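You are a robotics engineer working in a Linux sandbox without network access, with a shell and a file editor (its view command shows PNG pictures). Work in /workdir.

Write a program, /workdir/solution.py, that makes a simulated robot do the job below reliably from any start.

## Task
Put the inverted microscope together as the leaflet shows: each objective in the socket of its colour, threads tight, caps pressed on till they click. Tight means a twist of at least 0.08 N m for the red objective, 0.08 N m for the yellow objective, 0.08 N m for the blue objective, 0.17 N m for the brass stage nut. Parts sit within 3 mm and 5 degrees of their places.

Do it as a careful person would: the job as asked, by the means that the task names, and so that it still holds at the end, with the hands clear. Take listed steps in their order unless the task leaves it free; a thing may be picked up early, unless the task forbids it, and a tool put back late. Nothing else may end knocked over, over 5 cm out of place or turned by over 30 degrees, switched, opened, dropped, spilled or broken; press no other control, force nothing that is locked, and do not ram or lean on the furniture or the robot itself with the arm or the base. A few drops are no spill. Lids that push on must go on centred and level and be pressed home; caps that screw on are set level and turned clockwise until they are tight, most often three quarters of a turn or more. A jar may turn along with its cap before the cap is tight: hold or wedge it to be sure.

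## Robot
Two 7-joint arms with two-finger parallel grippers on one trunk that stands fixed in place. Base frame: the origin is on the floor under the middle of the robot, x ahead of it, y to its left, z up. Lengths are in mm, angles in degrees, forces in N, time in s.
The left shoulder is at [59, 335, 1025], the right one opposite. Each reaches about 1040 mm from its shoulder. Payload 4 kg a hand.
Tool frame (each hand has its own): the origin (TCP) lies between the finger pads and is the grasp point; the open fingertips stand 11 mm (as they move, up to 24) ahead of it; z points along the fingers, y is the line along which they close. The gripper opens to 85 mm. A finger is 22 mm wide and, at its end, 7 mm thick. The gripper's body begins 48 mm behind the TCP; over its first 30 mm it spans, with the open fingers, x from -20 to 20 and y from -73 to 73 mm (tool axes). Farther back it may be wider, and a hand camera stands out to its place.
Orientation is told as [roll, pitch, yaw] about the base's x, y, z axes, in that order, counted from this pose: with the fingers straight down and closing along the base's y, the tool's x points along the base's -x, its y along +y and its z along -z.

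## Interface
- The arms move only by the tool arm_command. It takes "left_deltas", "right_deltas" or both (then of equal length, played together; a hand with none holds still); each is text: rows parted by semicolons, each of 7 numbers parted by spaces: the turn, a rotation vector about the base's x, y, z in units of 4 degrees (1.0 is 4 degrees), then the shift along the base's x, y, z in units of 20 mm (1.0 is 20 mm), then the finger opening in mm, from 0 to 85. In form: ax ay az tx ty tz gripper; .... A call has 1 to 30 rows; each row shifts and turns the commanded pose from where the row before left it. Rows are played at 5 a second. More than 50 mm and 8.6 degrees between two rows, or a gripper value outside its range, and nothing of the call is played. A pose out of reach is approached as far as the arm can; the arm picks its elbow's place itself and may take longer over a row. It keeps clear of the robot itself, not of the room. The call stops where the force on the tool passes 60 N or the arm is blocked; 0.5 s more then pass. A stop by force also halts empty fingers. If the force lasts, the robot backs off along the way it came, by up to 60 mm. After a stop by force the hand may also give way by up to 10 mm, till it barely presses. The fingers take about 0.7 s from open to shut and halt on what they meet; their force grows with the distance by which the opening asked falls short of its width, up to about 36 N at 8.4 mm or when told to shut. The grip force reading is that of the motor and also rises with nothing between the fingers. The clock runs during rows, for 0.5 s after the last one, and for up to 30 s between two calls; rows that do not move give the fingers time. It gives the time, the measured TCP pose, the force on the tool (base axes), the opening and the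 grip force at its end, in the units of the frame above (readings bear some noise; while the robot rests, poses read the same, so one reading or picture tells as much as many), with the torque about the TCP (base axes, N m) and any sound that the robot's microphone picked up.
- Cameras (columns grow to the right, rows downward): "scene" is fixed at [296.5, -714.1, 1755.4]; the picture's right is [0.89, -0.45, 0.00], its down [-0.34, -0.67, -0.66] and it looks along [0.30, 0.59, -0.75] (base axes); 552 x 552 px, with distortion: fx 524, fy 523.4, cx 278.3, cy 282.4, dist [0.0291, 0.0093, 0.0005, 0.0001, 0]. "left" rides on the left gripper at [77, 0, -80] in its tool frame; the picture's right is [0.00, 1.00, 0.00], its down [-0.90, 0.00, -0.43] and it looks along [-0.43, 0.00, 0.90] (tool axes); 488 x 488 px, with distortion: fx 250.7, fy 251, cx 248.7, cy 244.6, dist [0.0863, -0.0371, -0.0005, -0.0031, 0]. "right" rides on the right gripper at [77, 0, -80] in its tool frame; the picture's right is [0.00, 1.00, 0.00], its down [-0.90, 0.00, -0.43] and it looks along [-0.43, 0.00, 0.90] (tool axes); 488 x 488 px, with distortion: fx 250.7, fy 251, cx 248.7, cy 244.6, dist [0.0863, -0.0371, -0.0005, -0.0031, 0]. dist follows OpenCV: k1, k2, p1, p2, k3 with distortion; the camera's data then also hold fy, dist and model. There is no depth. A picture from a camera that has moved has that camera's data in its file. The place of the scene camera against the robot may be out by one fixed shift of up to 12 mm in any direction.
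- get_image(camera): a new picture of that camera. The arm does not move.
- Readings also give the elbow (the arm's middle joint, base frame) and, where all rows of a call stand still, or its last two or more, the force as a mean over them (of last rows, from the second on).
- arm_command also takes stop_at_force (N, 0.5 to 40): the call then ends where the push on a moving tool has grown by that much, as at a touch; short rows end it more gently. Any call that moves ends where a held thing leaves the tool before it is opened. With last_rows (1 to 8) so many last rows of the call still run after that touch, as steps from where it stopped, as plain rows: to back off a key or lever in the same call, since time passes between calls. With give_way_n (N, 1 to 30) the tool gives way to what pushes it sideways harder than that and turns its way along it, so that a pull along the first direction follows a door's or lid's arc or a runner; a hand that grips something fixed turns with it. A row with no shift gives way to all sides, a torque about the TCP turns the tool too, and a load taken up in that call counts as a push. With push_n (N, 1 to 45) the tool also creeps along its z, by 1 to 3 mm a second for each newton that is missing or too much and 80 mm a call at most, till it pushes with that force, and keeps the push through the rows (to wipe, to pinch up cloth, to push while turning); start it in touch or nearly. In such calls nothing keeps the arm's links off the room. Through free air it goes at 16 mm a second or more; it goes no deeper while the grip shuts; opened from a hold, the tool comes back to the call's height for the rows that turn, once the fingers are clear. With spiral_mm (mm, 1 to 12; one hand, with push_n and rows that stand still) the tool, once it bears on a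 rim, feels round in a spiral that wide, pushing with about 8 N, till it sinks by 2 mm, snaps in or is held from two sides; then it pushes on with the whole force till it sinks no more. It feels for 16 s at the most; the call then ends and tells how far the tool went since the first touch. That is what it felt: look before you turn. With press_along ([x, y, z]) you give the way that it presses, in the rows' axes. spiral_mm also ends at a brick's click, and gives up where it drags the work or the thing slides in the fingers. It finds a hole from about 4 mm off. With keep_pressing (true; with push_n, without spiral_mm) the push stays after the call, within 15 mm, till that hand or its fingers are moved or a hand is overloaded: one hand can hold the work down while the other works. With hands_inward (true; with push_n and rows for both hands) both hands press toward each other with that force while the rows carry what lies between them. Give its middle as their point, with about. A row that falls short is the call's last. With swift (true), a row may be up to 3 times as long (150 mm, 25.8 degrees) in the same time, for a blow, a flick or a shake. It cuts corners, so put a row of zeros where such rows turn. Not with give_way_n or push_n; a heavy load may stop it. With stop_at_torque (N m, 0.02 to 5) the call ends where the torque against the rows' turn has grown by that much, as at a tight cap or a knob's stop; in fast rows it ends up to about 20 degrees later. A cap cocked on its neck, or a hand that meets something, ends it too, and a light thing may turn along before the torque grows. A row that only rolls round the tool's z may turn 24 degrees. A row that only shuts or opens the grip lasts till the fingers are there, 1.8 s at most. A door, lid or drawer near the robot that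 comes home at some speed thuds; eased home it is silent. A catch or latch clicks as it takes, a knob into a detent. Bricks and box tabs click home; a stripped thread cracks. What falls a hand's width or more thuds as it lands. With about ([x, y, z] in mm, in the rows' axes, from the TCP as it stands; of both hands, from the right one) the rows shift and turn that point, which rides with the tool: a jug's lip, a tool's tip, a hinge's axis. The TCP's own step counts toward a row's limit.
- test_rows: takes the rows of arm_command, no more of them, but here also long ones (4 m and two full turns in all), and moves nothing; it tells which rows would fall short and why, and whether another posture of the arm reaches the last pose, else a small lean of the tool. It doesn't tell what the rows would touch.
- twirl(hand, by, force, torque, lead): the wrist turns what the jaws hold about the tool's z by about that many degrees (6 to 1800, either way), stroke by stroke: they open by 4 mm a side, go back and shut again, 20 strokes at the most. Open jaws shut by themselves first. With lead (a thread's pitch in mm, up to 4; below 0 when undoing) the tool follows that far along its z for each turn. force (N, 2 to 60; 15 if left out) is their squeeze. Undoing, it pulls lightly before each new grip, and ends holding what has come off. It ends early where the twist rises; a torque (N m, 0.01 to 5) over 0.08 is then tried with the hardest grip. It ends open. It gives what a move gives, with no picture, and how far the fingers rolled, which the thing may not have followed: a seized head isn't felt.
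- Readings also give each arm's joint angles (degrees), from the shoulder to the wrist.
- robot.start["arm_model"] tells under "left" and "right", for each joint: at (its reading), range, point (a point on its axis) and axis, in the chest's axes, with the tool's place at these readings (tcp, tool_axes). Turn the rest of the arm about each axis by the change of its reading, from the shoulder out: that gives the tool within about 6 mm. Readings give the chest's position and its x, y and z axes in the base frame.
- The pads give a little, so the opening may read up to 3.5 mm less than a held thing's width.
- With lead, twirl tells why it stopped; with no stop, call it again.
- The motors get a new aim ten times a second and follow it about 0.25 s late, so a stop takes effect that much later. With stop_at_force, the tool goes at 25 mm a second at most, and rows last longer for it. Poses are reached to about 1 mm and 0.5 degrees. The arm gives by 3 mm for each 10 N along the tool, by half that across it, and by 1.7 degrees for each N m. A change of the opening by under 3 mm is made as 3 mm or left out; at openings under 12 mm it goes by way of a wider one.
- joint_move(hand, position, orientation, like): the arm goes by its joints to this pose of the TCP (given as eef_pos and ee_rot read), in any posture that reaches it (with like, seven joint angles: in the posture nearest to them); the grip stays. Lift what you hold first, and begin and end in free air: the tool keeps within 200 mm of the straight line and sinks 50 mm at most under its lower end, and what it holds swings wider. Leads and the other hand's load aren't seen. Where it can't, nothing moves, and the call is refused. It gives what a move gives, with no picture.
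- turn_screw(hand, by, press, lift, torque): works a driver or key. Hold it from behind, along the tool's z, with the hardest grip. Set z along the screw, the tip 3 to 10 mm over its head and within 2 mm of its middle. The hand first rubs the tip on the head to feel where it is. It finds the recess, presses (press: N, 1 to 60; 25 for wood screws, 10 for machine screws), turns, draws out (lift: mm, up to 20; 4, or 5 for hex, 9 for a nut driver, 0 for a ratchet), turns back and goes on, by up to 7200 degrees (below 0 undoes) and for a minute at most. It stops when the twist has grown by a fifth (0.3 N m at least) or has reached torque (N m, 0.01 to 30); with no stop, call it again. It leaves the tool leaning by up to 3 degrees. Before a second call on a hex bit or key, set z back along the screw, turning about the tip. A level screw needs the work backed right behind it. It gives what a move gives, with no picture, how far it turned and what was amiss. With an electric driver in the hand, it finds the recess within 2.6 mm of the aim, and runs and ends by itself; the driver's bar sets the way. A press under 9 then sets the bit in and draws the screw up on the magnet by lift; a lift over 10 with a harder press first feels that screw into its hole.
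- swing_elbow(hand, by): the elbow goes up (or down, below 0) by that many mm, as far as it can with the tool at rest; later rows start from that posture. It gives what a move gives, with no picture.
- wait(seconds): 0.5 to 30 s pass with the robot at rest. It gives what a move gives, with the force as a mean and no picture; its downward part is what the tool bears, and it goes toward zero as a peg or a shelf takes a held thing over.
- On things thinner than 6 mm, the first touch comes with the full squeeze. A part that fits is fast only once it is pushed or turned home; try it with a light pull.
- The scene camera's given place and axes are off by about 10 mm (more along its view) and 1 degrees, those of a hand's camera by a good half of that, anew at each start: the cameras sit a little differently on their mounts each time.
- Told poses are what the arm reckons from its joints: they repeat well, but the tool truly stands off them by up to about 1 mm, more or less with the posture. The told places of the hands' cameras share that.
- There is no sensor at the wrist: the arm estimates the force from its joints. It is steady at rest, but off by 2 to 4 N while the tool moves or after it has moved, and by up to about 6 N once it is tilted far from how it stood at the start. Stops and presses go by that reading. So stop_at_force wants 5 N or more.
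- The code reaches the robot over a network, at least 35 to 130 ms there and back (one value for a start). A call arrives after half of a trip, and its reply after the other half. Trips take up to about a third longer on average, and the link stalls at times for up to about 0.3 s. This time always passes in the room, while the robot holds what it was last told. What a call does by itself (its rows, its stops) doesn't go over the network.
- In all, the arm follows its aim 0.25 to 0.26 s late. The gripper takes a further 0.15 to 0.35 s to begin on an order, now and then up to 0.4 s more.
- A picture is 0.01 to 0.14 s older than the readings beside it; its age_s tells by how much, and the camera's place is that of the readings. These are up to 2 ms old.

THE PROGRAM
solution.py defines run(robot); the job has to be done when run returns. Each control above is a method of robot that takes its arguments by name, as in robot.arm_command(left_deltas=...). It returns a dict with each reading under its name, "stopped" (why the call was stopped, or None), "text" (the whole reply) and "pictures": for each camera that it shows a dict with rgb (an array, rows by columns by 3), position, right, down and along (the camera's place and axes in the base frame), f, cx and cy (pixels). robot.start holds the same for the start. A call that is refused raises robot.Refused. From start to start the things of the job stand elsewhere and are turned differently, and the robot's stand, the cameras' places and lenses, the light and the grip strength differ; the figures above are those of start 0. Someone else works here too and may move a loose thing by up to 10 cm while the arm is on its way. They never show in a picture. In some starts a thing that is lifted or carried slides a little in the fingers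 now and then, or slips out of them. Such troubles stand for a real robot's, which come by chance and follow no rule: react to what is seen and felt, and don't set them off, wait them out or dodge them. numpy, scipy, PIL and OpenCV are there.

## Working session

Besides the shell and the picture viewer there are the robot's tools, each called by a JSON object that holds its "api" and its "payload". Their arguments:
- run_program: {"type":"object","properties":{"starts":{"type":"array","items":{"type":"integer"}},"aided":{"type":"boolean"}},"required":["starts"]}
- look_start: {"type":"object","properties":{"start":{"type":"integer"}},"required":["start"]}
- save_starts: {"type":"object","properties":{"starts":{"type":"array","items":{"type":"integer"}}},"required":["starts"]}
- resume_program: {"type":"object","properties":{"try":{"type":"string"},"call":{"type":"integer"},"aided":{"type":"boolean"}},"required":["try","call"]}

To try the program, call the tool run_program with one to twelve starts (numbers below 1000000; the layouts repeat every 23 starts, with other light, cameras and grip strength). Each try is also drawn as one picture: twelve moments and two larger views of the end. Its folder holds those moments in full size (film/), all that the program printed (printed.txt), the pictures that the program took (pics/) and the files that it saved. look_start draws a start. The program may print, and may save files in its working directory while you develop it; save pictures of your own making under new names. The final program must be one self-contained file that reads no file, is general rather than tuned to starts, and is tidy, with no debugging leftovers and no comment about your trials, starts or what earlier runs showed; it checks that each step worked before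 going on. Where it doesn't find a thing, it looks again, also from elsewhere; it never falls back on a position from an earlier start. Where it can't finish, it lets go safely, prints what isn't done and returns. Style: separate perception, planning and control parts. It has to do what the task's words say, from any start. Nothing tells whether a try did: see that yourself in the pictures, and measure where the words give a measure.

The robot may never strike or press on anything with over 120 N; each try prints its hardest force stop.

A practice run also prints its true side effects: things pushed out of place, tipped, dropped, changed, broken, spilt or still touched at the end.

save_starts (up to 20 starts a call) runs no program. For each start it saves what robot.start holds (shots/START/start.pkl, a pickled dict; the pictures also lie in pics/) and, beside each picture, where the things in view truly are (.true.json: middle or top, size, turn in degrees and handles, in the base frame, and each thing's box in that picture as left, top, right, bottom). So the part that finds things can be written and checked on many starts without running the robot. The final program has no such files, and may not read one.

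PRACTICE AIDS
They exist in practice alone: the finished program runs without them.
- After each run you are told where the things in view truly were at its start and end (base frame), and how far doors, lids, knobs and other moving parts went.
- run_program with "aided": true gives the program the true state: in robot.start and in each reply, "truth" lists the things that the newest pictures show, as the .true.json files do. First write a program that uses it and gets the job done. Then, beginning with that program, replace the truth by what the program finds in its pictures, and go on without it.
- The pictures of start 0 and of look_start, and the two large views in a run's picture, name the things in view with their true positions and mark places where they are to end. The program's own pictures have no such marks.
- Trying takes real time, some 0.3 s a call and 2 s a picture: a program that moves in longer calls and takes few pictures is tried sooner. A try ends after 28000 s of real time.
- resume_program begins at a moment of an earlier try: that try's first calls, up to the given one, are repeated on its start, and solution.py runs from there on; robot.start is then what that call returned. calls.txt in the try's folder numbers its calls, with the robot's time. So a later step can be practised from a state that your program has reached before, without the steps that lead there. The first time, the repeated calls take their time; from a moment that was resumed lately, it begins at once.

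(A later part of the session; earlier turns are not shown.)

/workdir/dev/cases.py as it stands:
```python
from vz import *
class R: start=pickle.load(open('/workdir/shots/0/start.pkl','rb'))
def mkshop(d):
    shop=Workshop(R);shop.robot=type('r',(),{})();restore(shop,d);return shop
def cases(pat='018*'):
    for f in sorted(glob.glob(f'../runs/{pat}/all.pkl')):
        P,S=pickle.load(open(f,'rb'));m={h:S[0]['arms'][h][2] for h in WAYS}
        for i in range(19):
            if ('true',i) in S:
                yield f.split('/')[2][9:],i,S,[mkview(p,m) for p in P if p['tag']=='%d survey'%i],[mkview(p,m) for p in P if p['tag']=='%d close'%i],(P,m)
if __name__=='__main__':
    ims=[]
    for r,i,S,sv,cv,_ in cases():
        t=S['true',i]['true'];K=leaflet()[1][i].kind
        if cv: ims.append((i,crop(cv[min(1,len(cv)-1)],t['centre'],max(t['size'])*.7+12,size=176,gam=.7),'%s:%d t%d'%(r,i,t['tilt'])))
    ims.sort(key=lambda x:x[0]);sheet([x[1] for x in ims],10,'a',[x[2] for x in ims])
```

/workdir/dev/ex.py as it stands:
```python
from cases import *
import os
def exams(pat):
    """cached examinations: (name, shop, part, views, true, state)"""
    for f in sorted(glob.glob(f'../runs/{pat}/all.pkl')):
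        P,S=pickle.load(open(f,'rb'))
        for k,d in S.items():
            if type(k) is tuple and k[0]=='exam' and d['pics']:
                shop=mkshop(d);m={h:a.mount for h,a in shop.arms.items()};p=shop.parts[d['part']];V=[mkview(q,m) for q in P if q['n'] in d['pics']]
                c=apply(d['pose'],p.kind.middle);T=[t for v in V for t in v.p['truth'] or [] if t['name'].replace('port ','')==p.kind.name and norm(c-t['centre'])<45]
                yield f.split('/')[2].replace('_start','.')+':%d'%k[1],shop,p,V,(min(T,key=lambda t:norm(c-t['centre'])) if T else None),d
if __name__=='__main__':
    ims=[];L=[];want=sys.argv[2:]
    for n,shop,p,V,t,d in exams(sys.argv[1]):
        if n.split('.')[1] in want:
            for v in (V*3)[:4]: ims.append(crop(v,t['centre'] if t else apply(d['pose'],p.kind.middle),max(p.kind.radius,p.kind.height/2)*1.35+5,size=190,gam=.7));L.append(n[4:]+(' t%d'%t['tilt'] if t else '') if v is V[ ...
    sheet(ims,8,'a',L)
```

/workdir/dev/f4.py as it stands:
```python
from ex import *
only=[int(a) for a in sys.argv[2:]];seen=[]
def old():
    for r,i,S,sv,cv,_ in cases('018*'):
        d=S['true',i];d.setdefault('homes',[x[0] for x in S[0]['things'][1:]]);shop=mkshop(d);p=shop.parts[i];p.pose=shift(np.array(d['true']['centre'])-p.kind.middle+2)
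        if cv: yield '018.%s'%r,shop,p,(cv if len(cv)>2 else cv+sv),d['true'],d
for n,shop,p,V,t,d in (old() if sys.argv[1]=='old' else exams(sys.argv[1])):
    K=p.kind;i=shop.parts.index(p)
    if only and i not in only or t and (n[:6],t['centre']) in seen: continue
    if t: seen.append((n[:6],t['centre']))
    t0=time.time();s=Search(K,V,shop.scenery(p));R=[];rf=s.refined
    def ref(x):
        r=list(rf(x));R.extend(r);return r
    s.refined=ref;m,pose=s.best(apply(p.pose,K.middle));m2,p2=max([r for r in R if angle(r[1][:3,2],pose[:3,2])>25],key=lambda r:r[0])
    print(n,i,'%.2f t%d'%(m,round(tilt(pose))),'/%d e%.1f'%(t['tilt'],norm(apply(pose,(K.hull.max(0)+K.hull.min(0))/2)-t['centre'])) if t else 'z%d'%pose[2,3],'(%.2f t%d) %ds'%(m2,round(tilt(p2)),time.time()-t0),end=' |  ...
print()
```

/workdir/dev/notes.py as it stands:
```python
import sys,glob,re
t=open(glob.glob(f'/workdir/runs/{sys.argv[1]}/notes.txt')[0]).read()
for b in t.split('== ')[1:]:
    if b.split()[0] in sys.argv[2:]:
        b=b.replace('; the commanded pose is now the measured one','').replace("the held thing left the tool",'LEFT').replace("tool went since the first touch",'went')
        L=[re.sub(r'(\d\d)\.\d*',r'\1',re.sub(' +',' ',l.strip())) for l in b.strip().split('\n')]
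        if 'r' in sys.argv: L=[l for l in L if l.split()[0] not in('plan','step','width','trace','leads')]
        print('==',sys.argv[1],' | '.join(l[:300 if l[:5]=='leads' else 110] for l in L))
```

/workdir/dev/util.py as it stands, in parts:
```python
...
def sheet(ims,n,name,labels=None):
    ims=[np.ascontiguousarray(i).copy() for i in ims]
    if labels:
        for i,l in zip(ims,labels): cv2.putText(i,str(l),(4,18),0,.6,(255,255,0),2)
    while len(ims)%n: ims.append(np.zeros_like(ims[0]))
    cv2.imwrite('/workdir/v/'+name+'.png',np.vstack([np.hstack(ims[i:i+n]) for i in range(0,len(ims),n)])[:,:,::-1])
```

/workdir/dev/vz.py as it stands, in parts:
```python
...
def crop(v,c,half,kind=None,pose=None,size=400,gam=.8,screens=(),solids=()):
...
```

```bash
cd /workdir/dev; python notes.py 020_start6 r 12 13 | cut -c1-2600
```

```text
== 020_start6 12 red cap call 528 t 1547 | examined red cap 5 0.74 [500 -21 915] 88 | exam 565 | righting right 30 28 -34 54 [540 -75 900 ] 0.00 | put down [-0.3 -0.12 0.62] | examined red cap 5 0.90 [541 -75 900 ] 0.00 | exam 586 | close look 1.00 [540 -75 900 ] [-0.71 0.89] | in hand 0.94 1.00 [ 0.01 0. -0.33] [-0. -0.14 -0. ] | insert 0.04 [0.21 0. ] | ! 606 {'heard': 'snap'} | press -2.80 22 True
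== 020_start6 13 grey eyecup call 610 t 1777 | close look 0.98 [ 529 -166 900 ] [-0.21 0.16] | in hand 0.71 0.65 [ 0.45 0. -0.12] [-0. 1.96 0. ] | insert 1.47 [-0.45 -0.1 ] | press -3.42 5.12 False | top -0.09 | ! 649 {'stopped in row 3 (right hand)': 'the arm was blocked'} | press -2.92 22 False | ! 653 {'stopped in row 2 (right hand)': 'LEFT'} | top -0.28 | press -1.46 52 False | ! 663 {'stopped in row 1 (right hand)': 'LEFT'} | top -0.22 | press -1.42 51 False | ! 672 {'stopped in row 2 (right hand)': 'LEFT'} | back out it does not click | in hand 0.48 0.54 [ 0.92 0. -0.55] [ 0. 4. -0.] | insert -1.39 [0.14 0.36] | press -2.08 24 False | top 0.03 | press -1.64 54 False | ! 704 {'stopped in row 2 (right hand)': 'LEFT'} | top -0.13 | press -1.69 54 False | ! 712 {'stopped in row 4 (right hand)': 'LEFT'} | top -0.20 | press -1.47 53 False | ! 722 {'stopped in row 2 (right hand)': 'LEFT'} | back out it does not click | examined grey eyecup 5 0.09 [428 59 917] 90 | TRUE tilt 139 err [ -19 -121 -173] | exam 761 | examined grey eyecup 5 0.05 [423 117 921] 90 | TRUE tilt 139 err [ -24 -65 -169] | exam 772 | examined grey eyecup 5 0.05 [423 115 921] 90 | TRUE tilt 139 err [ -23 -67 -169] | exam 783 | examined grey eyecup 5 0.59 [ 450 183 1095 ] 137 | TRUE tilt 139 err [ 0.2 -0.3 -0.8] | exam 794 | righting left 35 11 -11 36 [ 558 -193 917] 90 | put down [-0.4 -0.08 -0.89] | examined grey eyecup 5 0.75 [ 566 -203 917] 90 | TRUE tilt 90 err [-0.2 0.2 -0.6] | exam 819 | righting right 35 22 48 -42 [ 563 -199 900 ] 0.00 | put down [ 0.54 0.99 -0.67] | examined grey eyecup 5 0.82 [ 563 -197 914 ] 180 | TRUE tilt 180 err [-0.5 0. 0.3] | exam 839 | righting right 35 22 -42 48 [ 558 -194 917] 90 | put down [-0.58 0.47 -1.53] | examined grey eyecup 5 0.73 [ 567 -203 917] 90 | TRUE tilt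 90 err [-0.6 0.4 0.4] | exam 858 | righting right 35 22 48 -42 [ 563 -199 900 ] 0.00 | put down [-1.33 -1.2 0.52] | examined grey eyecup 5 0.82 [ 561 -199 914 ] 180 | TRUE tilt 180 err [-0.2 0. 0.3] | exam 878 | righting right 35 22 -42 48 [ 558 -194 917] 90 | put down [ 0.83 0.25 -1.68] | examined grey eyecup 5 0.73 [ 569 -203 917] 90 | TRUE tilt 90 err [-0.1 0.3 0.4] | exam 897 | righting right 35 22 48 -42 [ 563 -199 900 ] 0.00 | put down [ 0.59 -0.91 -1.5 ] | examined grey eyecup 5 0.82 [ 563 -199 914 ] 180 | TRUE tilt 180 err [-0.5 0.3 0.3] | exam 917 | righting right 35 22 -42 48 [ 558 -194 917] 90 | put down [ 0.32 -0.43 -0.43] | examined grey eyecup 5 0.72 [ 563 -209 917] 90 | TRUE tilt 90 err [-0.3 0.5 -0.6] | exam 936 | righting right 35 22 48 -42 [ 563 -199 900 ] 0.00 | put do
```

```bash
cd /workdir/dev; cat > q2.py <<'E'
from ex import *
ims=[];L=[]
for n,shop,p,V,t,d in exams('020*'):
    if n.endswith((':839',':858')):
        for v in V: ims.append(crop(v,t['centre'],24,size=300,gam=.6));L.append(n[4:]+' t%d'%t['tilt'])
    if n.endswith(':839'):
        for v in V: ims.append(crop(v,[529,-274,907.5],24,size=300,gam=.6));L.append('upright')
        print(t)
sheet(ims,5,'a',L)
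E
python q2.py
```

```text
{'name': 'grey eyecup', 'centre': [564.0, -198.0, 907.0], 'size': [35.0, 35.0, 15.0], 'yaw': 150.0, 'tilt': 180, 'foot_top_z': [900.0, 915.0]}
```

View /workdir/v/a.png

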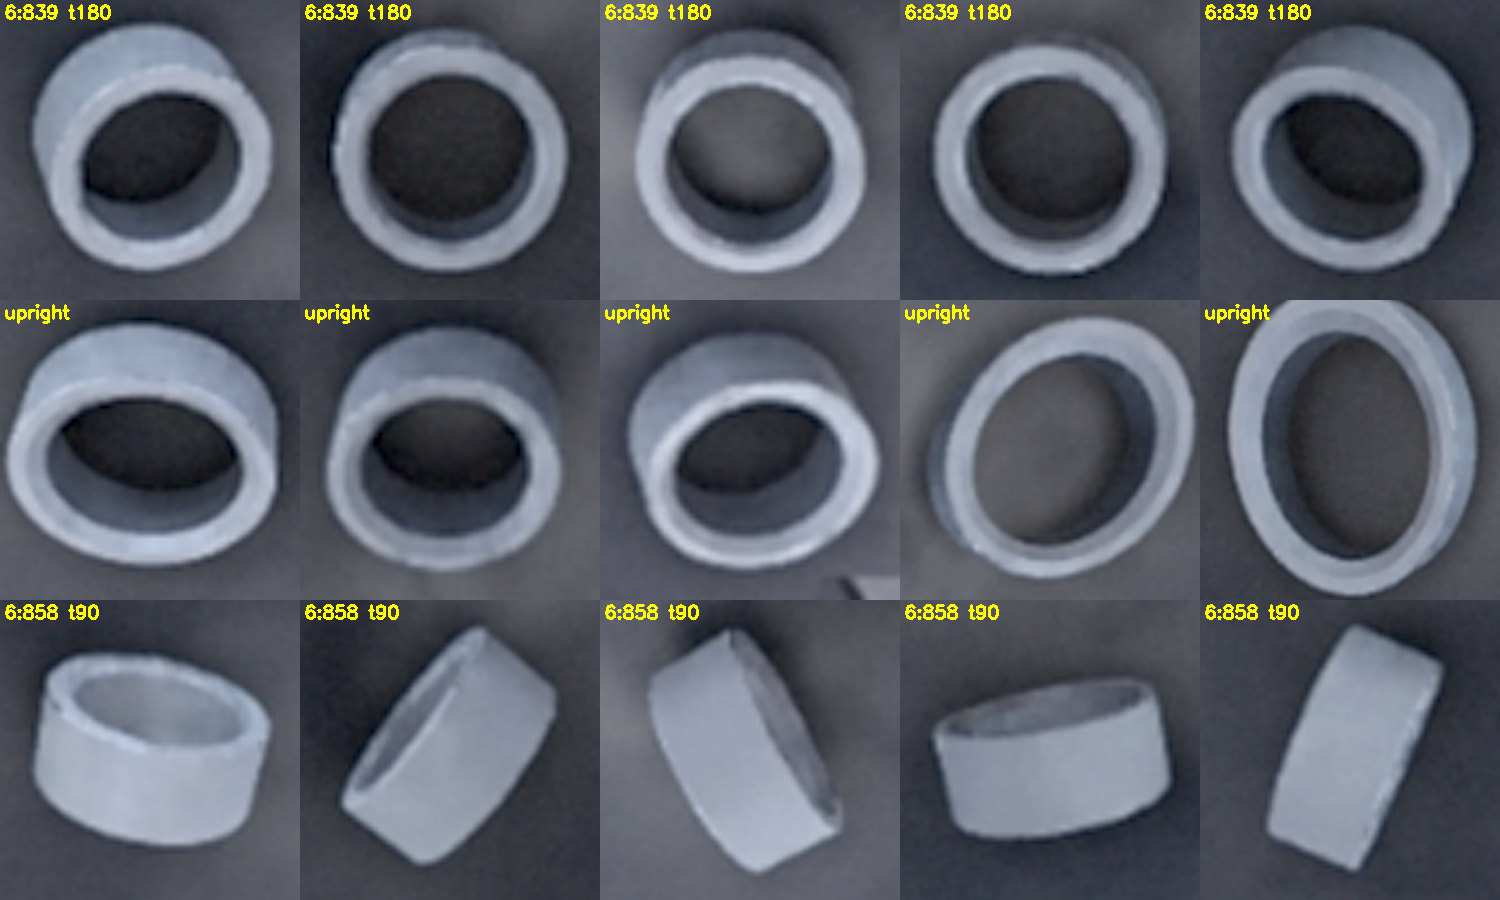

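```bash
cd /workdir && wc src/*.py && ls dev runs | head -120
```

```text
  138   570  4513 src/0_head.py
  363  2502 18600 src/1_models.py
  455  3036 24943 src/2_perception.py
  294  2056 14995 src/3_planning.py
  207  1161  9410 src/4_control.py
  439  2598 22632 src/5_job.py
 1896 11923 95093 total
dev:
a1.py
a2.py
a3.py
a4.py
c1.py
c2.py
c3.py
c4.py
cases.py
e.py
e1.py
e2.py
e3.py
e4.py
ed.py
ex.py
f1.py
f2.py
f3.py
f4.py
fit0.py
hook.py
layouts.pkl
lg.sh
m004.pkl
m004b.pkl
m004c.pkl
mk.sh
notes.py
o1.txt
o2.txt
p1.py
p2.py
p3.py
p4.py
p5.py
p6.py
pv.py
q1.py
q2.py
r1.py
r2.py
scatter.py
sol.py
t1.py
t10.py
t11.py
t2.py
t3.py
t4.py
t5.py
t6.py
t7.py
t8.py
t9.py
util.py
vz.py
xlib.py

runs:
002_start1
003_start0
004_start0
005_start0
006_start0
007_start0
008_start1
009_start1
010_start1
011_start1
011_start2
012_start0
012_start1
012_start2
013_start0
013_start2
014_start0
015_start0
016_start13
016_start14
016_start18
016_start19
016_start3
016_start4
016_start5
016_start6
016_start7
016_start9
017_start10
017_start11
017_start12
017_start14
017_start18
017_start19
017_start3
017_start5
017_start6
017_start7
017_start8
017_start9
018_start1
018_start15
018_start16
018_start8
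019_start6
019_start8
020_start6
```

```bash
cd /workdir && cat src/0_head.py src/1_models.py
```

```text
"""Assemble the inverted microscope in the order of its leaflet.

The file has five parts: the models of the kit and of the hand, perception (edge models fitted to
pictures), planning (reach, clearance, grasps and routes), control (arm moves and contact skills)
and the job, which takes the steps one by one and checks each.

Lengths are in mm and angles in degrees. Poses are 4 x 4 matrices in the robot's base frame.
"""
import itertools
from contextlib import suppress
from dataclasses import dataclass, field, replace
from functools import cached_property, lru_cache

import cv2
import numpy as np
from scipy.optimize import least_squares
from scipy.spatial import ConvexHull
from scipy.spatial.transform import Rotation

# ======================================================================================
# Geometry
# ======================================================================================

X, Y, Z = np.eye(3)
inv = np.linalg.inv
norm = np.linalg.norm

LIGHT, RED, YELLOW, GREEN, BLUE = 1, 2, 3, 4, 5    # paints and picture channels; negated: a lack of it
DARK, SHADE = -LIGHT, 6                            # SHADE stands for light or dark


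def shift(*offset):
    pose = np.eye(4)
    pose[:3, 3] = np.ravel(offset)
    return pose


def turn(vector):
    """The pose turned by a rotation vector."""
    pose = np.eye(4)
    pose[:3, :3] = cv2.Rodrigues(np.radians(np.asarray(vector, float)))[0]
    return pose


def twist(six):
    return shift(six[:3]) @ turn(six[3:])


def apply(pose, points):
    return np.asarray(points, float) @ pose[:3, :3].T + pose[:3, 3]


def about(frame, motion):
    """A motion given in the axes of a frame, as a motion in the outer axes."""
    return frame @ motion @ inv(frame)


def unit(vector):
    return vector / np.maximum(norm(vector, axis=-1, keepdims=True), 1e-9)


def angle(a, b):
    return np.degrees(np.arccos(np.clip(unit(a) @ unit(b), -1, 1)))


def tilt(pose):
    return angle(pose[:3, 2], Z)


def bearing(vector):
    return np.degrees(np.arctan2(vector[1], vector[0]))


def difference(a, b):
    """The shift and the rotation vector that lead from pose a to pose b."""
    return b[:3, 3] - a[:3, 3], Rotation.from_matrix(b[:3, :3] @ a[:3, :3].T).as_rotvec(degrees=True)


def between(a, b, shares):
    offset, rotation = difference(a, b)
    return [shift(offset * s) @ about(shift(a[:3, 3]), turn(rotation * s)) @ a for s in shares]


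def tip_onto(a, b):
    """The shortest turn that takes direction a to direction b."""
    return turn(unit(np.cross(a, b)) * angle(a, b))


@dataclass
class Solid:
    """A box, or a cylinder along z, around the origin of its pose."""
    pose: np.ndarray
    half: np.ndarray
    round: bool = False
    paint: int = LIGHT

    def at(self, pose):
        return Solid(pose @ self.pose, self.half, self.round, self.paint)

    def distance(self, points):
        local = np.abs((points - self.pose[:3, 3]) @ self.pose[:3, :3])
        if self.round:
            over = np.stack([np.hypot(local[:, 0], local[:, 1]), local[:, 2]], 1) - self.half[1:]
        else:
            over = local - self.half
        return norm(np.maximum(over, 0), axis=1) + np.minimum(over.max(1), 0)

    def normals(self, points):
        return unit(np.stack([self.distance(points + e) - self.distance(points - e) for e in 0.1 * np.eye(3)], 1))

    def surface(self, spacing):
        axes = [np.linspace(-1, 1, int(2 * h / spacing) + 2) for h in self.half]
        grid = np.stack(np.meshgrid(*axes), -1).reshape(-1, 3)
        grid = grid[np.abs(grid).max(1) == 1]
        if self.round:
            grid[:, :2] = unit(grid[:, :2]) * np.abs(grid[:, :2]).max(1, keepdims=True)
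        return apply(self.pose, grid * self.half)


def box(x, y, z, paint=LIGHT):
    spans = np.array([x, y, z], float)
    return Solid(shift(spans.mean(1)), np.abs(spans[:, 1] - spans[:, 0]) / 2, False, paint)


def cylinder(radius, low, high, x=0, y=0, paint=LIGHT):
    return Solid(shift(x, y, (low + high) / 2), np.array([radius, radius, (high - low) / 2]), True, paint)


def gap(points, berths, solids, enough=30):
    """The least distance from points to solids, less the points' berths; at most `enough`."""
    least, berths = enough, np.broadcast_to(berths, len(points))
    for solid in solids:
        near = norm(points - solid.pose[:3, 3], axis=1) - berths < norm(solid.half) + least
        if near.any():
            least = min(least, (solid.distance(points[near]) - berths[near]).min())
    return least


# ======================================================================================
# Models
# ======================================================================================

FAR, ANY, NEAR = 1, 0, -1                          # the side of a face on which its edge shows


@dataclass
class Edges:
    """Sample points on outlines: where, along what, which way is out, and how they show."""
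    point: np.ndarray
    along: np.ndarray
    out: np.ndarray
    channel: np.ndarray
    side: np.ndarray

    def at(self, pose):
        axes = pose[:3, :3].T
        return Edges(apply(pose, self.point), self.along @ axes, self.out @ axes, self.channel, self.side)

    def __getitem__(self, chosen):
        return Edges(*(column[chosen] for column in vars(self).values()))

    def __len__(self):
        return len(self.point)


def join(*edges):
    return Edges(*(np.concatenate(columns) for columns in zip(*(vars(e).values() for e in edges))))


def circle(radius, z, channel, side=ANY, x=0, y=0, count=32):
    angles = np.arange(count) * 2 * np.pi / count
    out = np.stack([np.cos(angles), np.sin(angles), np.zeros(count)], 1)
    return Edges(out * radius + [x, y, z], np.cross(Z, out), out, np.full(count, channel), np.full(count, side))


def line(a, b, out, channel, side=ANY, count=10):
    a, b, each = np.array(a, float), np.array(b, float), np.ones((count, 1))
    points = a + (b - a) * np.linspace(0.1, 0.9, count)[:, None]
    return Edges(points, each * unit(b - a), each * out, np.full(count, channel), np.full(count, side))


def rectangle(x, half_x, half_y, z, channel, side=ANY):
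    corners = [np.array([x + i * half_x, j * half_y, z]) for i, j in ((1, -1), (1, 1), (-1, 1), (-1, -1))]
    return join(*(line(corners[i], corners[(i + 1) % 4], out, channel, side)
                  for i, out in enumerate((X, Y, -X, -Y))))


@dataclass
class Grip:
    """Where the pads take a part: between two heights, on a vertical line at x."""
    width: float
    low: float
    high: float
    x: float = 0
    headings: tuple = (0,)
    lean: int = 65           # how far the tool may lean from the part's axis
    squeeze: float = 12      # how much less than its width the jaws are asked for
    give: float = 0          # how much narrower that makes it

    @property
    def shut(self):
        """The opening that is asked for to hold it."""
        return max(self.width - self.squeeze, 0)

    @property
    def wide(self):
        """The opening on the way to the part."""
        return self.width + 16

    @property
    def loose(self):
        """The opening that lets it go."""
        return self.width + 9

    def fits(self, opening):
        return self.width - self.give - 5 < opening < self.width + 4


@dataclass(eq=False)
class Kind:
    """The shape and looks of a part. Its origin is under its middle, z is the way it lifts off."""
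    name: str
    solids: list
    edges: Edges
    grips: list = ()         # the best first
    walls: tuple = ()        # (cylinder, channel) pairs whose side outlines show
    marks: tuple = ()        # edges of hollows, which tell which way up it lies
    patches: tuple = ()      # solids within which its skin has another paint
    opaque: bool = False     # whether its own solids are taken to hide some of its edges
    symmetry: int = 0        # how many headings look alike; 0 for a round part
    entry: float = 0         # how far above its seat it first meets its partner
    level: float = 0         # the height of its foot above the bench where it is kept
    sag: float = 0           # how far the play of its socket lets it lean toward -x
    stand: tuple = ()        # the solids of what it is kept on
    lift: float = 24         # how far it has to rise straight from where it is kept
    fastening: str = "set"   # "set", "screw" or "click"
    travel: float = 0        # how far it sinks while it is fastened
    rim: float = 0           # the opening at which the fingertips bear on its top

    @property
    def height(self):
        return self.hull[:, 2].max()

    @property
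    def radius(self):
        return norm(self.hull[:, :2], axis=1).max()

    @cached_property
    def middle(self):
        """Its centre of gravity, roughly."""
        return np.average([s.pose[:3, 3] for s in self.solids], 0, [s.half.prod() for s in self.solids])

    @cached_property
    def hull(self):
        """Points all over its solids, their corners included."""
        return np.vstack([solid.surface(max(solid.half) / 4) for solid in self.solids])

    @cached_property
    def skin(self):
        """Points scattered over its outside, with their normals and paints."""
        sizes, pieces = np.array([np.sqrt(s.half @ np.roll(s.half, 1)) for s in self.solids]), []
        for solid, share in zip(self.solids, sizes / sizes.sum()):
            points = np.random.default_rng(0).choice(solid.surface(1.5), int(360 * share))
            above = points + solid.normals(points)
            points = points[np.min([other.distance(above) for other in self.solids], 0) > 0]
            paints = np.full(len(points), solid.paint)
            for patch in self.patches:
                paints[patch.distance(points) < 0] = patch.paint
            pieces.append((points, solid.normals(points), paints))
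        return [np.concatenate(column) for column in zip(*pieces)]

    @cached_property
    def soles(self):
        """For each side that it can rest on, the way from its middle to the ground."""
        faces = np.unique(ConvexHull(self.hull - self.middle).equations.round(4), axis=0)
        feet = -faces[:, 3:] * faces[:, :3]
        feet = feet[(feet @ faces[:, :3].T + faces[:, 3]).max(1) < 0.05]
        if not self.symmetry:
            feet = [np.array([s * norm(foot[:2]), 0, foot[2]]) for foot in feet for s in (1, -1)]
        return [foot for i, foot in enumerate(feet) if all(angle(foot, other) > 8 for other in feet[:i])]

    @property
    def footings(self):
        """The soles from which it is taken to its place: its foot, if it can stand on that."""
        return [sole for sole in self.soles if angle(sole, -Z) < 1] or self.soles

    def resting(self, sole):
        """Its pose on such a side, with its middle over the origin."""
        return shift(0, 0, norm(sole)) @ tip_onto(sole + 1e-6 * X, -Z) @ shift(-self.middle)


BENCH = 900                  # nominal height of the bench top
AXIS = 33                    # the optical axis lies this far behind the turret's middle
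SOCKETS = {RED: (0, 33), YELLOW: (33, 0), BLUE: (0, -33), DARK: (-33, 0)}
RACK = box((-100, 100), (-22, 22), (-6.5, 4))    # around the middle of the four feet that stand in it
TUBES = [shift(-46.3, y, 71.3) @ turn(-40 * Y) for y in (31, -31)]

BASE = Kind(
    "microscope base",
    [box((-140, 160), (-85, 85), (0, 58)), box((-137, -79), (-48, 48), (58, 96)),
     box((-123, -93), (-25, 25), (96, 105)), box((112, 156), (-28, 28), (58, 113.5)),
     box((-80, -38), (-114, 114), (8, 52), DARK), box((95, 127), (-114, 114), (0, 35)),
     cylinder(50, 58, 70.5, paint=DARK), *(cylinder(14, 70, 76, *at, paint) for paint, at in SOCKETS.items()),
     *(cylinder(r, 58, top, AXIS, y) for y in (70, -70) for r, top in ((9, 128), (3, 146.5)))],
    join(*(circle(r, 76, sign * colour, ANY, *SOCKETS[colour])
           for colour in (RED, YELLOW, BLUE) for r, sign in ((13.8, 1), (7.85, -1))),
         circle(49.4, 70.5, DARK, FAR, count=48),
         rectangle(134, 12.1, 16.1, 113.5, DARK), rectangle(134, 22.2, 28.2, 113.5, LIGHT, FAR)),
    symmetry=1)


def objective(name, colour, height):
    return Kind(
        name, [cylinder(7.5, 0, 4, paint=YELLOW), cylinder(12, 4, 14, paint=SHADE),
               cylinder(11.5, 14, height - 6, paint=colour), cylinder(7, height - 6, height, paint=SHADE)],
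        join(circle(3.2, height, DARK), circle(11.5, height - 5.7, -colour, NEAR), circle(11.55, 14.1, colour, NEAR)),
        [Grip(23, height - 17, height - 4)], walls=((cylinder(11.5, 14, height - 10), colour),),
        entry=4, level=6.5, fastening="screw", travel=3)


def tube_foot(tube):
    """The far end of the ellipse in which an eyepiece tube leaves the top of the head."""
    rim, axis = circle(14.5, 0, DARK).at(tube), tube[:3, 2]
    rim = rim[rim.out[:, 0] > 0.3]
    rim.point -= np.outer(rim.point[:, 2] - 43.4, axis / axis[2])
    rim.along -= np.outer(rim.along[:, 2], axis / axis[2])
    rim.out = np.cross(unit(rim.along), Z)
    return rim


OBJECTIVES = {RED: objective("red objective", RED, 32.8),
              YELLOW: objective("yellow objective", YELLOW, 41.8),
              BLUE: objective("blue objective", BLUE, 48.8)}
STOPPER = Kind("black socket stopper", [cylinder(7.5, 0, 4, paint=DARK), cylinder(11.4, 4, 19, paint=DARK)],
               join(circle(11.3, 19, DARK, FAR), circle(11.2, 4.7, DARK, NEAR)), [Grip(22.5, 7.5, 19)],
               walls=((cylinder(11.3, 5, 19), DARK),), entry=4, level=6.5, fastening="click", travel=1.3)
PLATE = Kind(
    "stage plate",
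    [box((-55, 55), (-92, 92), (0, 7)), *(box((s * 45.8, s * 55), (-44.2, 44.2), (7, 21.5), DARK) for s in (1, -1))],
    join(circle(19.85, 7, DARK), *(circle(3.5, 7, DARK, y=y, count=12) for y in (70, -70)),
         *(line((-55, s * 92, 7), (55, s * 92, 7), s * Y, LIGHT, FAR, 16) for s in (1, -1)),
         *(line((s * 55, t * 52, 7), (s * 55, t * 92, 7), s * X, LIGHT, FAR) for s in (1, -1) for t in (1, -1)),
         *(line((s * 45.8, -44, z), (s * 45.8, 44, z), -s * X, DARK, side)
           for s in (1, -1) for z, side in ((21.5, FAR), (7, NEAR)))),
    [Grip(9.9, 8.2, 21.5, -50.3, (90, -90))], symmetry=2, entry=18.5,
    marks=tuple(circle(r, z, SHADE, y=y, count=int(r) + 8) for z in (0, 7) for r, y in ((19.85, 0), (3.5, 70), (3.5, -70))),
    level=14.2, stand=(box((-50, 50), (-68, 68), (-14, -10), BLUE),
                       *(box((-50, 50), (s * 39, s * 51), (-10, 0), BLUE) for s in (1, -1))))
NUT = Kind("brass stage nut", [cylinder(8, 0, 4, paint=YELLOW), cylinder(12.5, 4, 16, paint=YELLOW)],
           join(circle(12.35, 16, YELLOW), circle(3, 16, -YELLOW, count=16)), [Grip(24.5, 4, 16)],
           marks=(circle(3, 0, DARK), circle(3, 16, DARK)), entry=11.5, fastening="screw", travel=6)
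RING = Kind("blue dish ring", [cylinder(19.5, 0, 4.7, paint=BLUE), cylinder(26, 4.7, 15.4, paint=BLUE)],
            join(circle(26, 15.4, BLUE, FAR, count=48), circle(26, 4.7, BLUE, NEAR), circle(11.56, 11.5, -BLUE)),
            [Grip(52, 6.5, 15.4)], marks=(circle(18.6, 15.4, SHADE), circle(11.6, 0, -BLUE)),
            patches=(cylinder(11.6, -1, 17, paint=SHADE),), entry=4.7)
DISH = Kind("pink culture dish", [cylinder(18, 0, 13)],
            join(circle(18.1, 13, LIGHT, FAR), circle(18, 0, LIGHT, NEAR), circle(15.5, 7, RED, FAR)),
            [Grip(36, 5.2, 13, squeeze=4.5)], marks=(circle(16, 13, SHADE),),
            patches=(cylinder(12, 7, 14, paint=RED),), entry=4)
HEAD = Kind(
    "binocular head",
    [box((-28, 28), (-48, 48), (0, 43.4)), cylinder(14.4, 43, 60.7, 11.2, paint=DARK),
     *(cylinder(15, -45, 0, paint=DARK).at(tube) for tube in TUBES)],
    join(*(line((27.9, s * 16, 43.4), (27.9, s * 47, 43.4), X, LIGHT, FAR) for s in (1, -1)),
         *(line((-5, s * 47.7, 43.4), (27, s * 47.7, 43.4), s * Y, LIGHT, FAR) for s in (1, -1)),
         line((-27.9, -14, 43.4), (-27.9, 14, 43.4), -X, LIGHT, FAR),
         circle(14.4, 43.4, DARK, NEAR, 11.2), *(tube_foot(tube) for tube in TUBES),
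         *(circle(12.1, 0, DARK, count=20).at(tube) for tube in TUBES)),
    [Grip(56, 28, 86, 0, (90, -90), 10), Grip(28.8, 45.5, 60.7, 11.2, (90, -90, 60, -60, 120, -120), 35)],
    marks=(rectangle(0, 15.3, 25.3, 0, DARK),), symmetry=1, entry=8, lift=50)
EYEPIECE = Kind("eyepiece", [cylinder(11.5, 0, 22), cylinder(15.5, 22, 46), cylinder(12.5, 46, 51.7)],
                join(circle(8.7, 51.7, BLUE), circle(8.7, 51.7, DARK, count=16)), [Grip(30.5, 28, 46)],
                marks=(circle(8.7, 51.7, BLUE),), entry=22)
CAP = Kind("red cap", [cylinder(15.1, 0, 13.6, paint=RED)],
           join(circle(15.1, 13.6, RED, FAR), circle(15.1, 0.5, RED, NEAR)), [Grip(30, 2, 13.6)],
           marks=(circle(12.2, 0, DARK),), entry=8.3, fastening="click", travel=1.2)
EYECUP = Kind("grey eyecup", [cylinder(17.5, 0, 14.7)],
              join(circle(17.66, 14.55, LIGHT), circle(13.1, 12.7, DARK)), [Grip(35, 2, 14.7, squeeze=10, give=9)],
              marks=(circle(13.1, 0, SHADE), circle(13.1, 14.7, SHADE)), patches=(cylinder(13, -1, 16, paint=SHADE),),
              entry=6, fastening="click", travel=1.2, rim=22)
PILLAR = Kind(
    "lamp pillar",
    [box((-12, 12), (-16, 16), (0, 50), DARK), box((-15, 15), (-20, 20), (50, 179)),
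     box((-75, 0), (-19, 19), (157, 179)), cylinder(28, 162, 179, -101)],
    join(circle(28.3, 179, LIGHT, FAR, -101, count=48)[7:42], circle(17.15, 179, DARK, ANY, -101),
         line((15.3, -20, 178.7), (15.3, 20, 178.7), X, LIGHT, FAR, 14),
         *(line((a, s * y, 178.6), (b, s * y, 178.6), s * Y, LIGHT, FAR)
           for s in (1, -1) for a, b, y in ((-75, -15, 19.2), (-15, 13, 20.1)))),
    [Grip(38, 158, 179, -34, lean=70)], marks=tuple(circle(17.15, z, DARK, x=-101) for z in (162, 179)),
    symmetry=1, entry=50,
    level=4, sag=0.5, stand=(box((-29, 29), (-33, 33), (0, 50)), box((-110, 44), (-44, 44), (-4, 0))), lift=62)
CONDENSER = Kind("condenser", [cylinder(17, 0, 36), cylinder(25, 36, 52), cylinder(20, 52, 56)],
                 join(circle(11.6, 52.1, BLUE), circle(24.9, 51.8, LIGHT, FAR)), [Grip(49.5, 38, 52)],
                 patches=(cylinder(11.6, 52, 57, paint=BLUE),), entry=36)
FILTER = Kind("green filter", [cylinder(16, 0, 13, paint=GREEN)], circle(15.9, 13, GREEN), [Grip(32, 5, 13)], entry=4)
LAMP = Kind("lamp house", [cylinder(25, 0, 45.3)],
            join(circle(25, 45.3, LIGHT, FAR, count=48), circle(25, 41.4, LIGHT, NEAR, count=48),
                 circle(25, 0.5, LIGHT, NEAR)),
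            [Grip(50, 22, 45)], entry=13, fastening="click", travel=1.2)

UNSEEN = box((-200, 200), (-550, 550), (0, 180))
BENCH_TOP = box((-200, 600), (-1500, 1500), (-100, -10))     # in the frame of the microscope's base
BACKDROP = box((0, 300), (-800, 800), (0, 420)).at(shift(165, 0, 0) @ turn(28 * Y))    # the leaflet's ground


@dataclass(eq=False)
class Thing:
    """A part of the kit: where it is, and where it belongs on its parent."""
    kind: Kind
    parent: "Thing" = None
    seat: np.ndarray = None
    pose: np.ndarray = None
    home: np.ndarray = None                      # where it was last found standing as it is kept
    trail: np.ndarray = None                     # the point at which it was lost
    done: bool = False
    views: list = field(default_factory=list)    # pictures of it in its final place

    @property
    def solids(self):
        return [] if self.pose is None else [s.at(self.pose) for s in self.kind.solids]

    @property
    def place(self):
        """Its pose in the finished microscope."""
        return (self.parent.pose if self.parent.done else self.parent.place) @ self.seat

    def within(self, height):
        """Whether it stands squarely in its place, or at most that high over it."""
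        if self.pose is None:
            return False
        local = inv(self.place) @ self.pose
        return norm(local[:2, 3]) < 3.5 and -3.5 < local[2, 3] < height and tilt(local) < 8

    @property
    def engaged(self):
        return self.within(self.kind.entry + 2)

    @property
    def up(self):
        """The way in which it lifts off."""
        return self.pose[:3, 2] if self.engaged else Z

    def lose(self):
        if self.pose is not None:
            self.trail, self.pose = self.pose[:3, 3], None


def leaflet():
    """The base, and the parts in the order in which they go on."""
    base = Thing(BASE, done=True)
    turret = [Thing(STOPPER, base, shift(*SOCKETS[DARK], 72.5))]
    turret += [Thing(kind, base, shift(*SOCKETS[colour], 72.5)) for colour, kind in OBJECTIVES.items()]
    plate = Thing(PLATE, base, shift(AXIS, 0, 128))
    nuts = [Thing(NUT, base, shift(AXIS, y, 135.7)) for y in (-70, 70)]
    ring = Thing(RING, plate, shift(0, 0, 3.1))
    dish = Thing(DISH, ring, shift(0, 0, 12))
    head = Thing(HEAD, base, shift(-108, 0, 96))
    eyepieces = [Thing(EYEPIECE, head, tube @ shift(0, 0, -22)) for tube in TUBES]
    caps = [Thing(CAP, head, shift(11.2, 0, 52.4))] + [Thing(EYECUP, e, shift(0, 0, 46)) for e in eyepieces]
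    pillar = Thing(PILLAR, base, shift(134, 0, 64))
    condenser = Thing(CONDENSER, pillar, shift(-101, 0, 143))
    top = [Thing(FILTER, condenser, shift(0, 0, 52)), Thing(LAMP, condenser, shift(0, 0, 52))]
    return base, [*turret, plate, *nuts, ring, dish, head, *eyepieces, *caps, pillar, condenser, *top]


SHOULDERS = {"left": np.array([59, 335, 1025.]), "right": np.array([59, -335, 1025.])}
UPPER_ARM, FOREARM, HAND = 420.8, 314.4, 309.5
CAMERA = shift(77, 0, -80) @ turn(-25.4 * Y) @ turn(90 * Z)    # in the tool's frame
PALM = box((-20, 20), (-42, 42), (-90, -48))
OPEN = 85
PAD = 11                                                       # half a finger's width


def fingertip(opening):
    """How far the fingertips stand ahead of the TCP."""
    return 11 + 57.15 * (np.sqrt(1 - (opening / 114.3 - 0.096) ** 2) - 0.763)


def finger_solids(opening):
    """Both fingers with their links, in the tool's frame, each with the berth it is given."""
    tip, y = fingertip(opening), opening / 2
    knuckle, pivot = np.array([0, y + 22, tip - 44]), np.array([0, 64, -88])
    link = shift(knuckle) @ tip_onto(Z, pivot - knuckle)
    finger = [(box((-PAD, PAD), (y, y + 7), (tip - 44, tip)), 0),
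              (box((-8, 8), (y + 7, y + 13.5), (tip - 40, tip - 7)), 1),
              (box((-8, 8), (y + 7, y + 26), (tip - 50, tip - 38)), 2),
              (box((-14, 14), (y + 1, y + 15), (tip - 70, tip - 46)), 1),
              (box((-10, 10), (-6, 6), (0, norm(pivot - knuckle))).at(link), 3)]
    return finger + [(solid.at(turn(180 * Z)), berth) for solid, berth in finger]


@lru_cache(maxsize=None)
def hand_points(opening):
    """Points on the hand's skin in the tool's frame, and the berth that each is given."""
    body = [PALM, cylinder(40, -150, -90), cylinder(48, -350, -150),
            box((-22, 22), (-14, 14), (-35, 4)).at(CAMERA), box((40, 85), (-48, 48), (-205, -145))]
    skins = [(solid.surface(6), berth) for solid, berth in finger_solids(opening)]
    skins += [(solid.surface(20), 10) for solid in body]
    return np.vstack([p for p, _ in skins]), np.concatenate([np.full(len(p), b) for p, b in skins])
```

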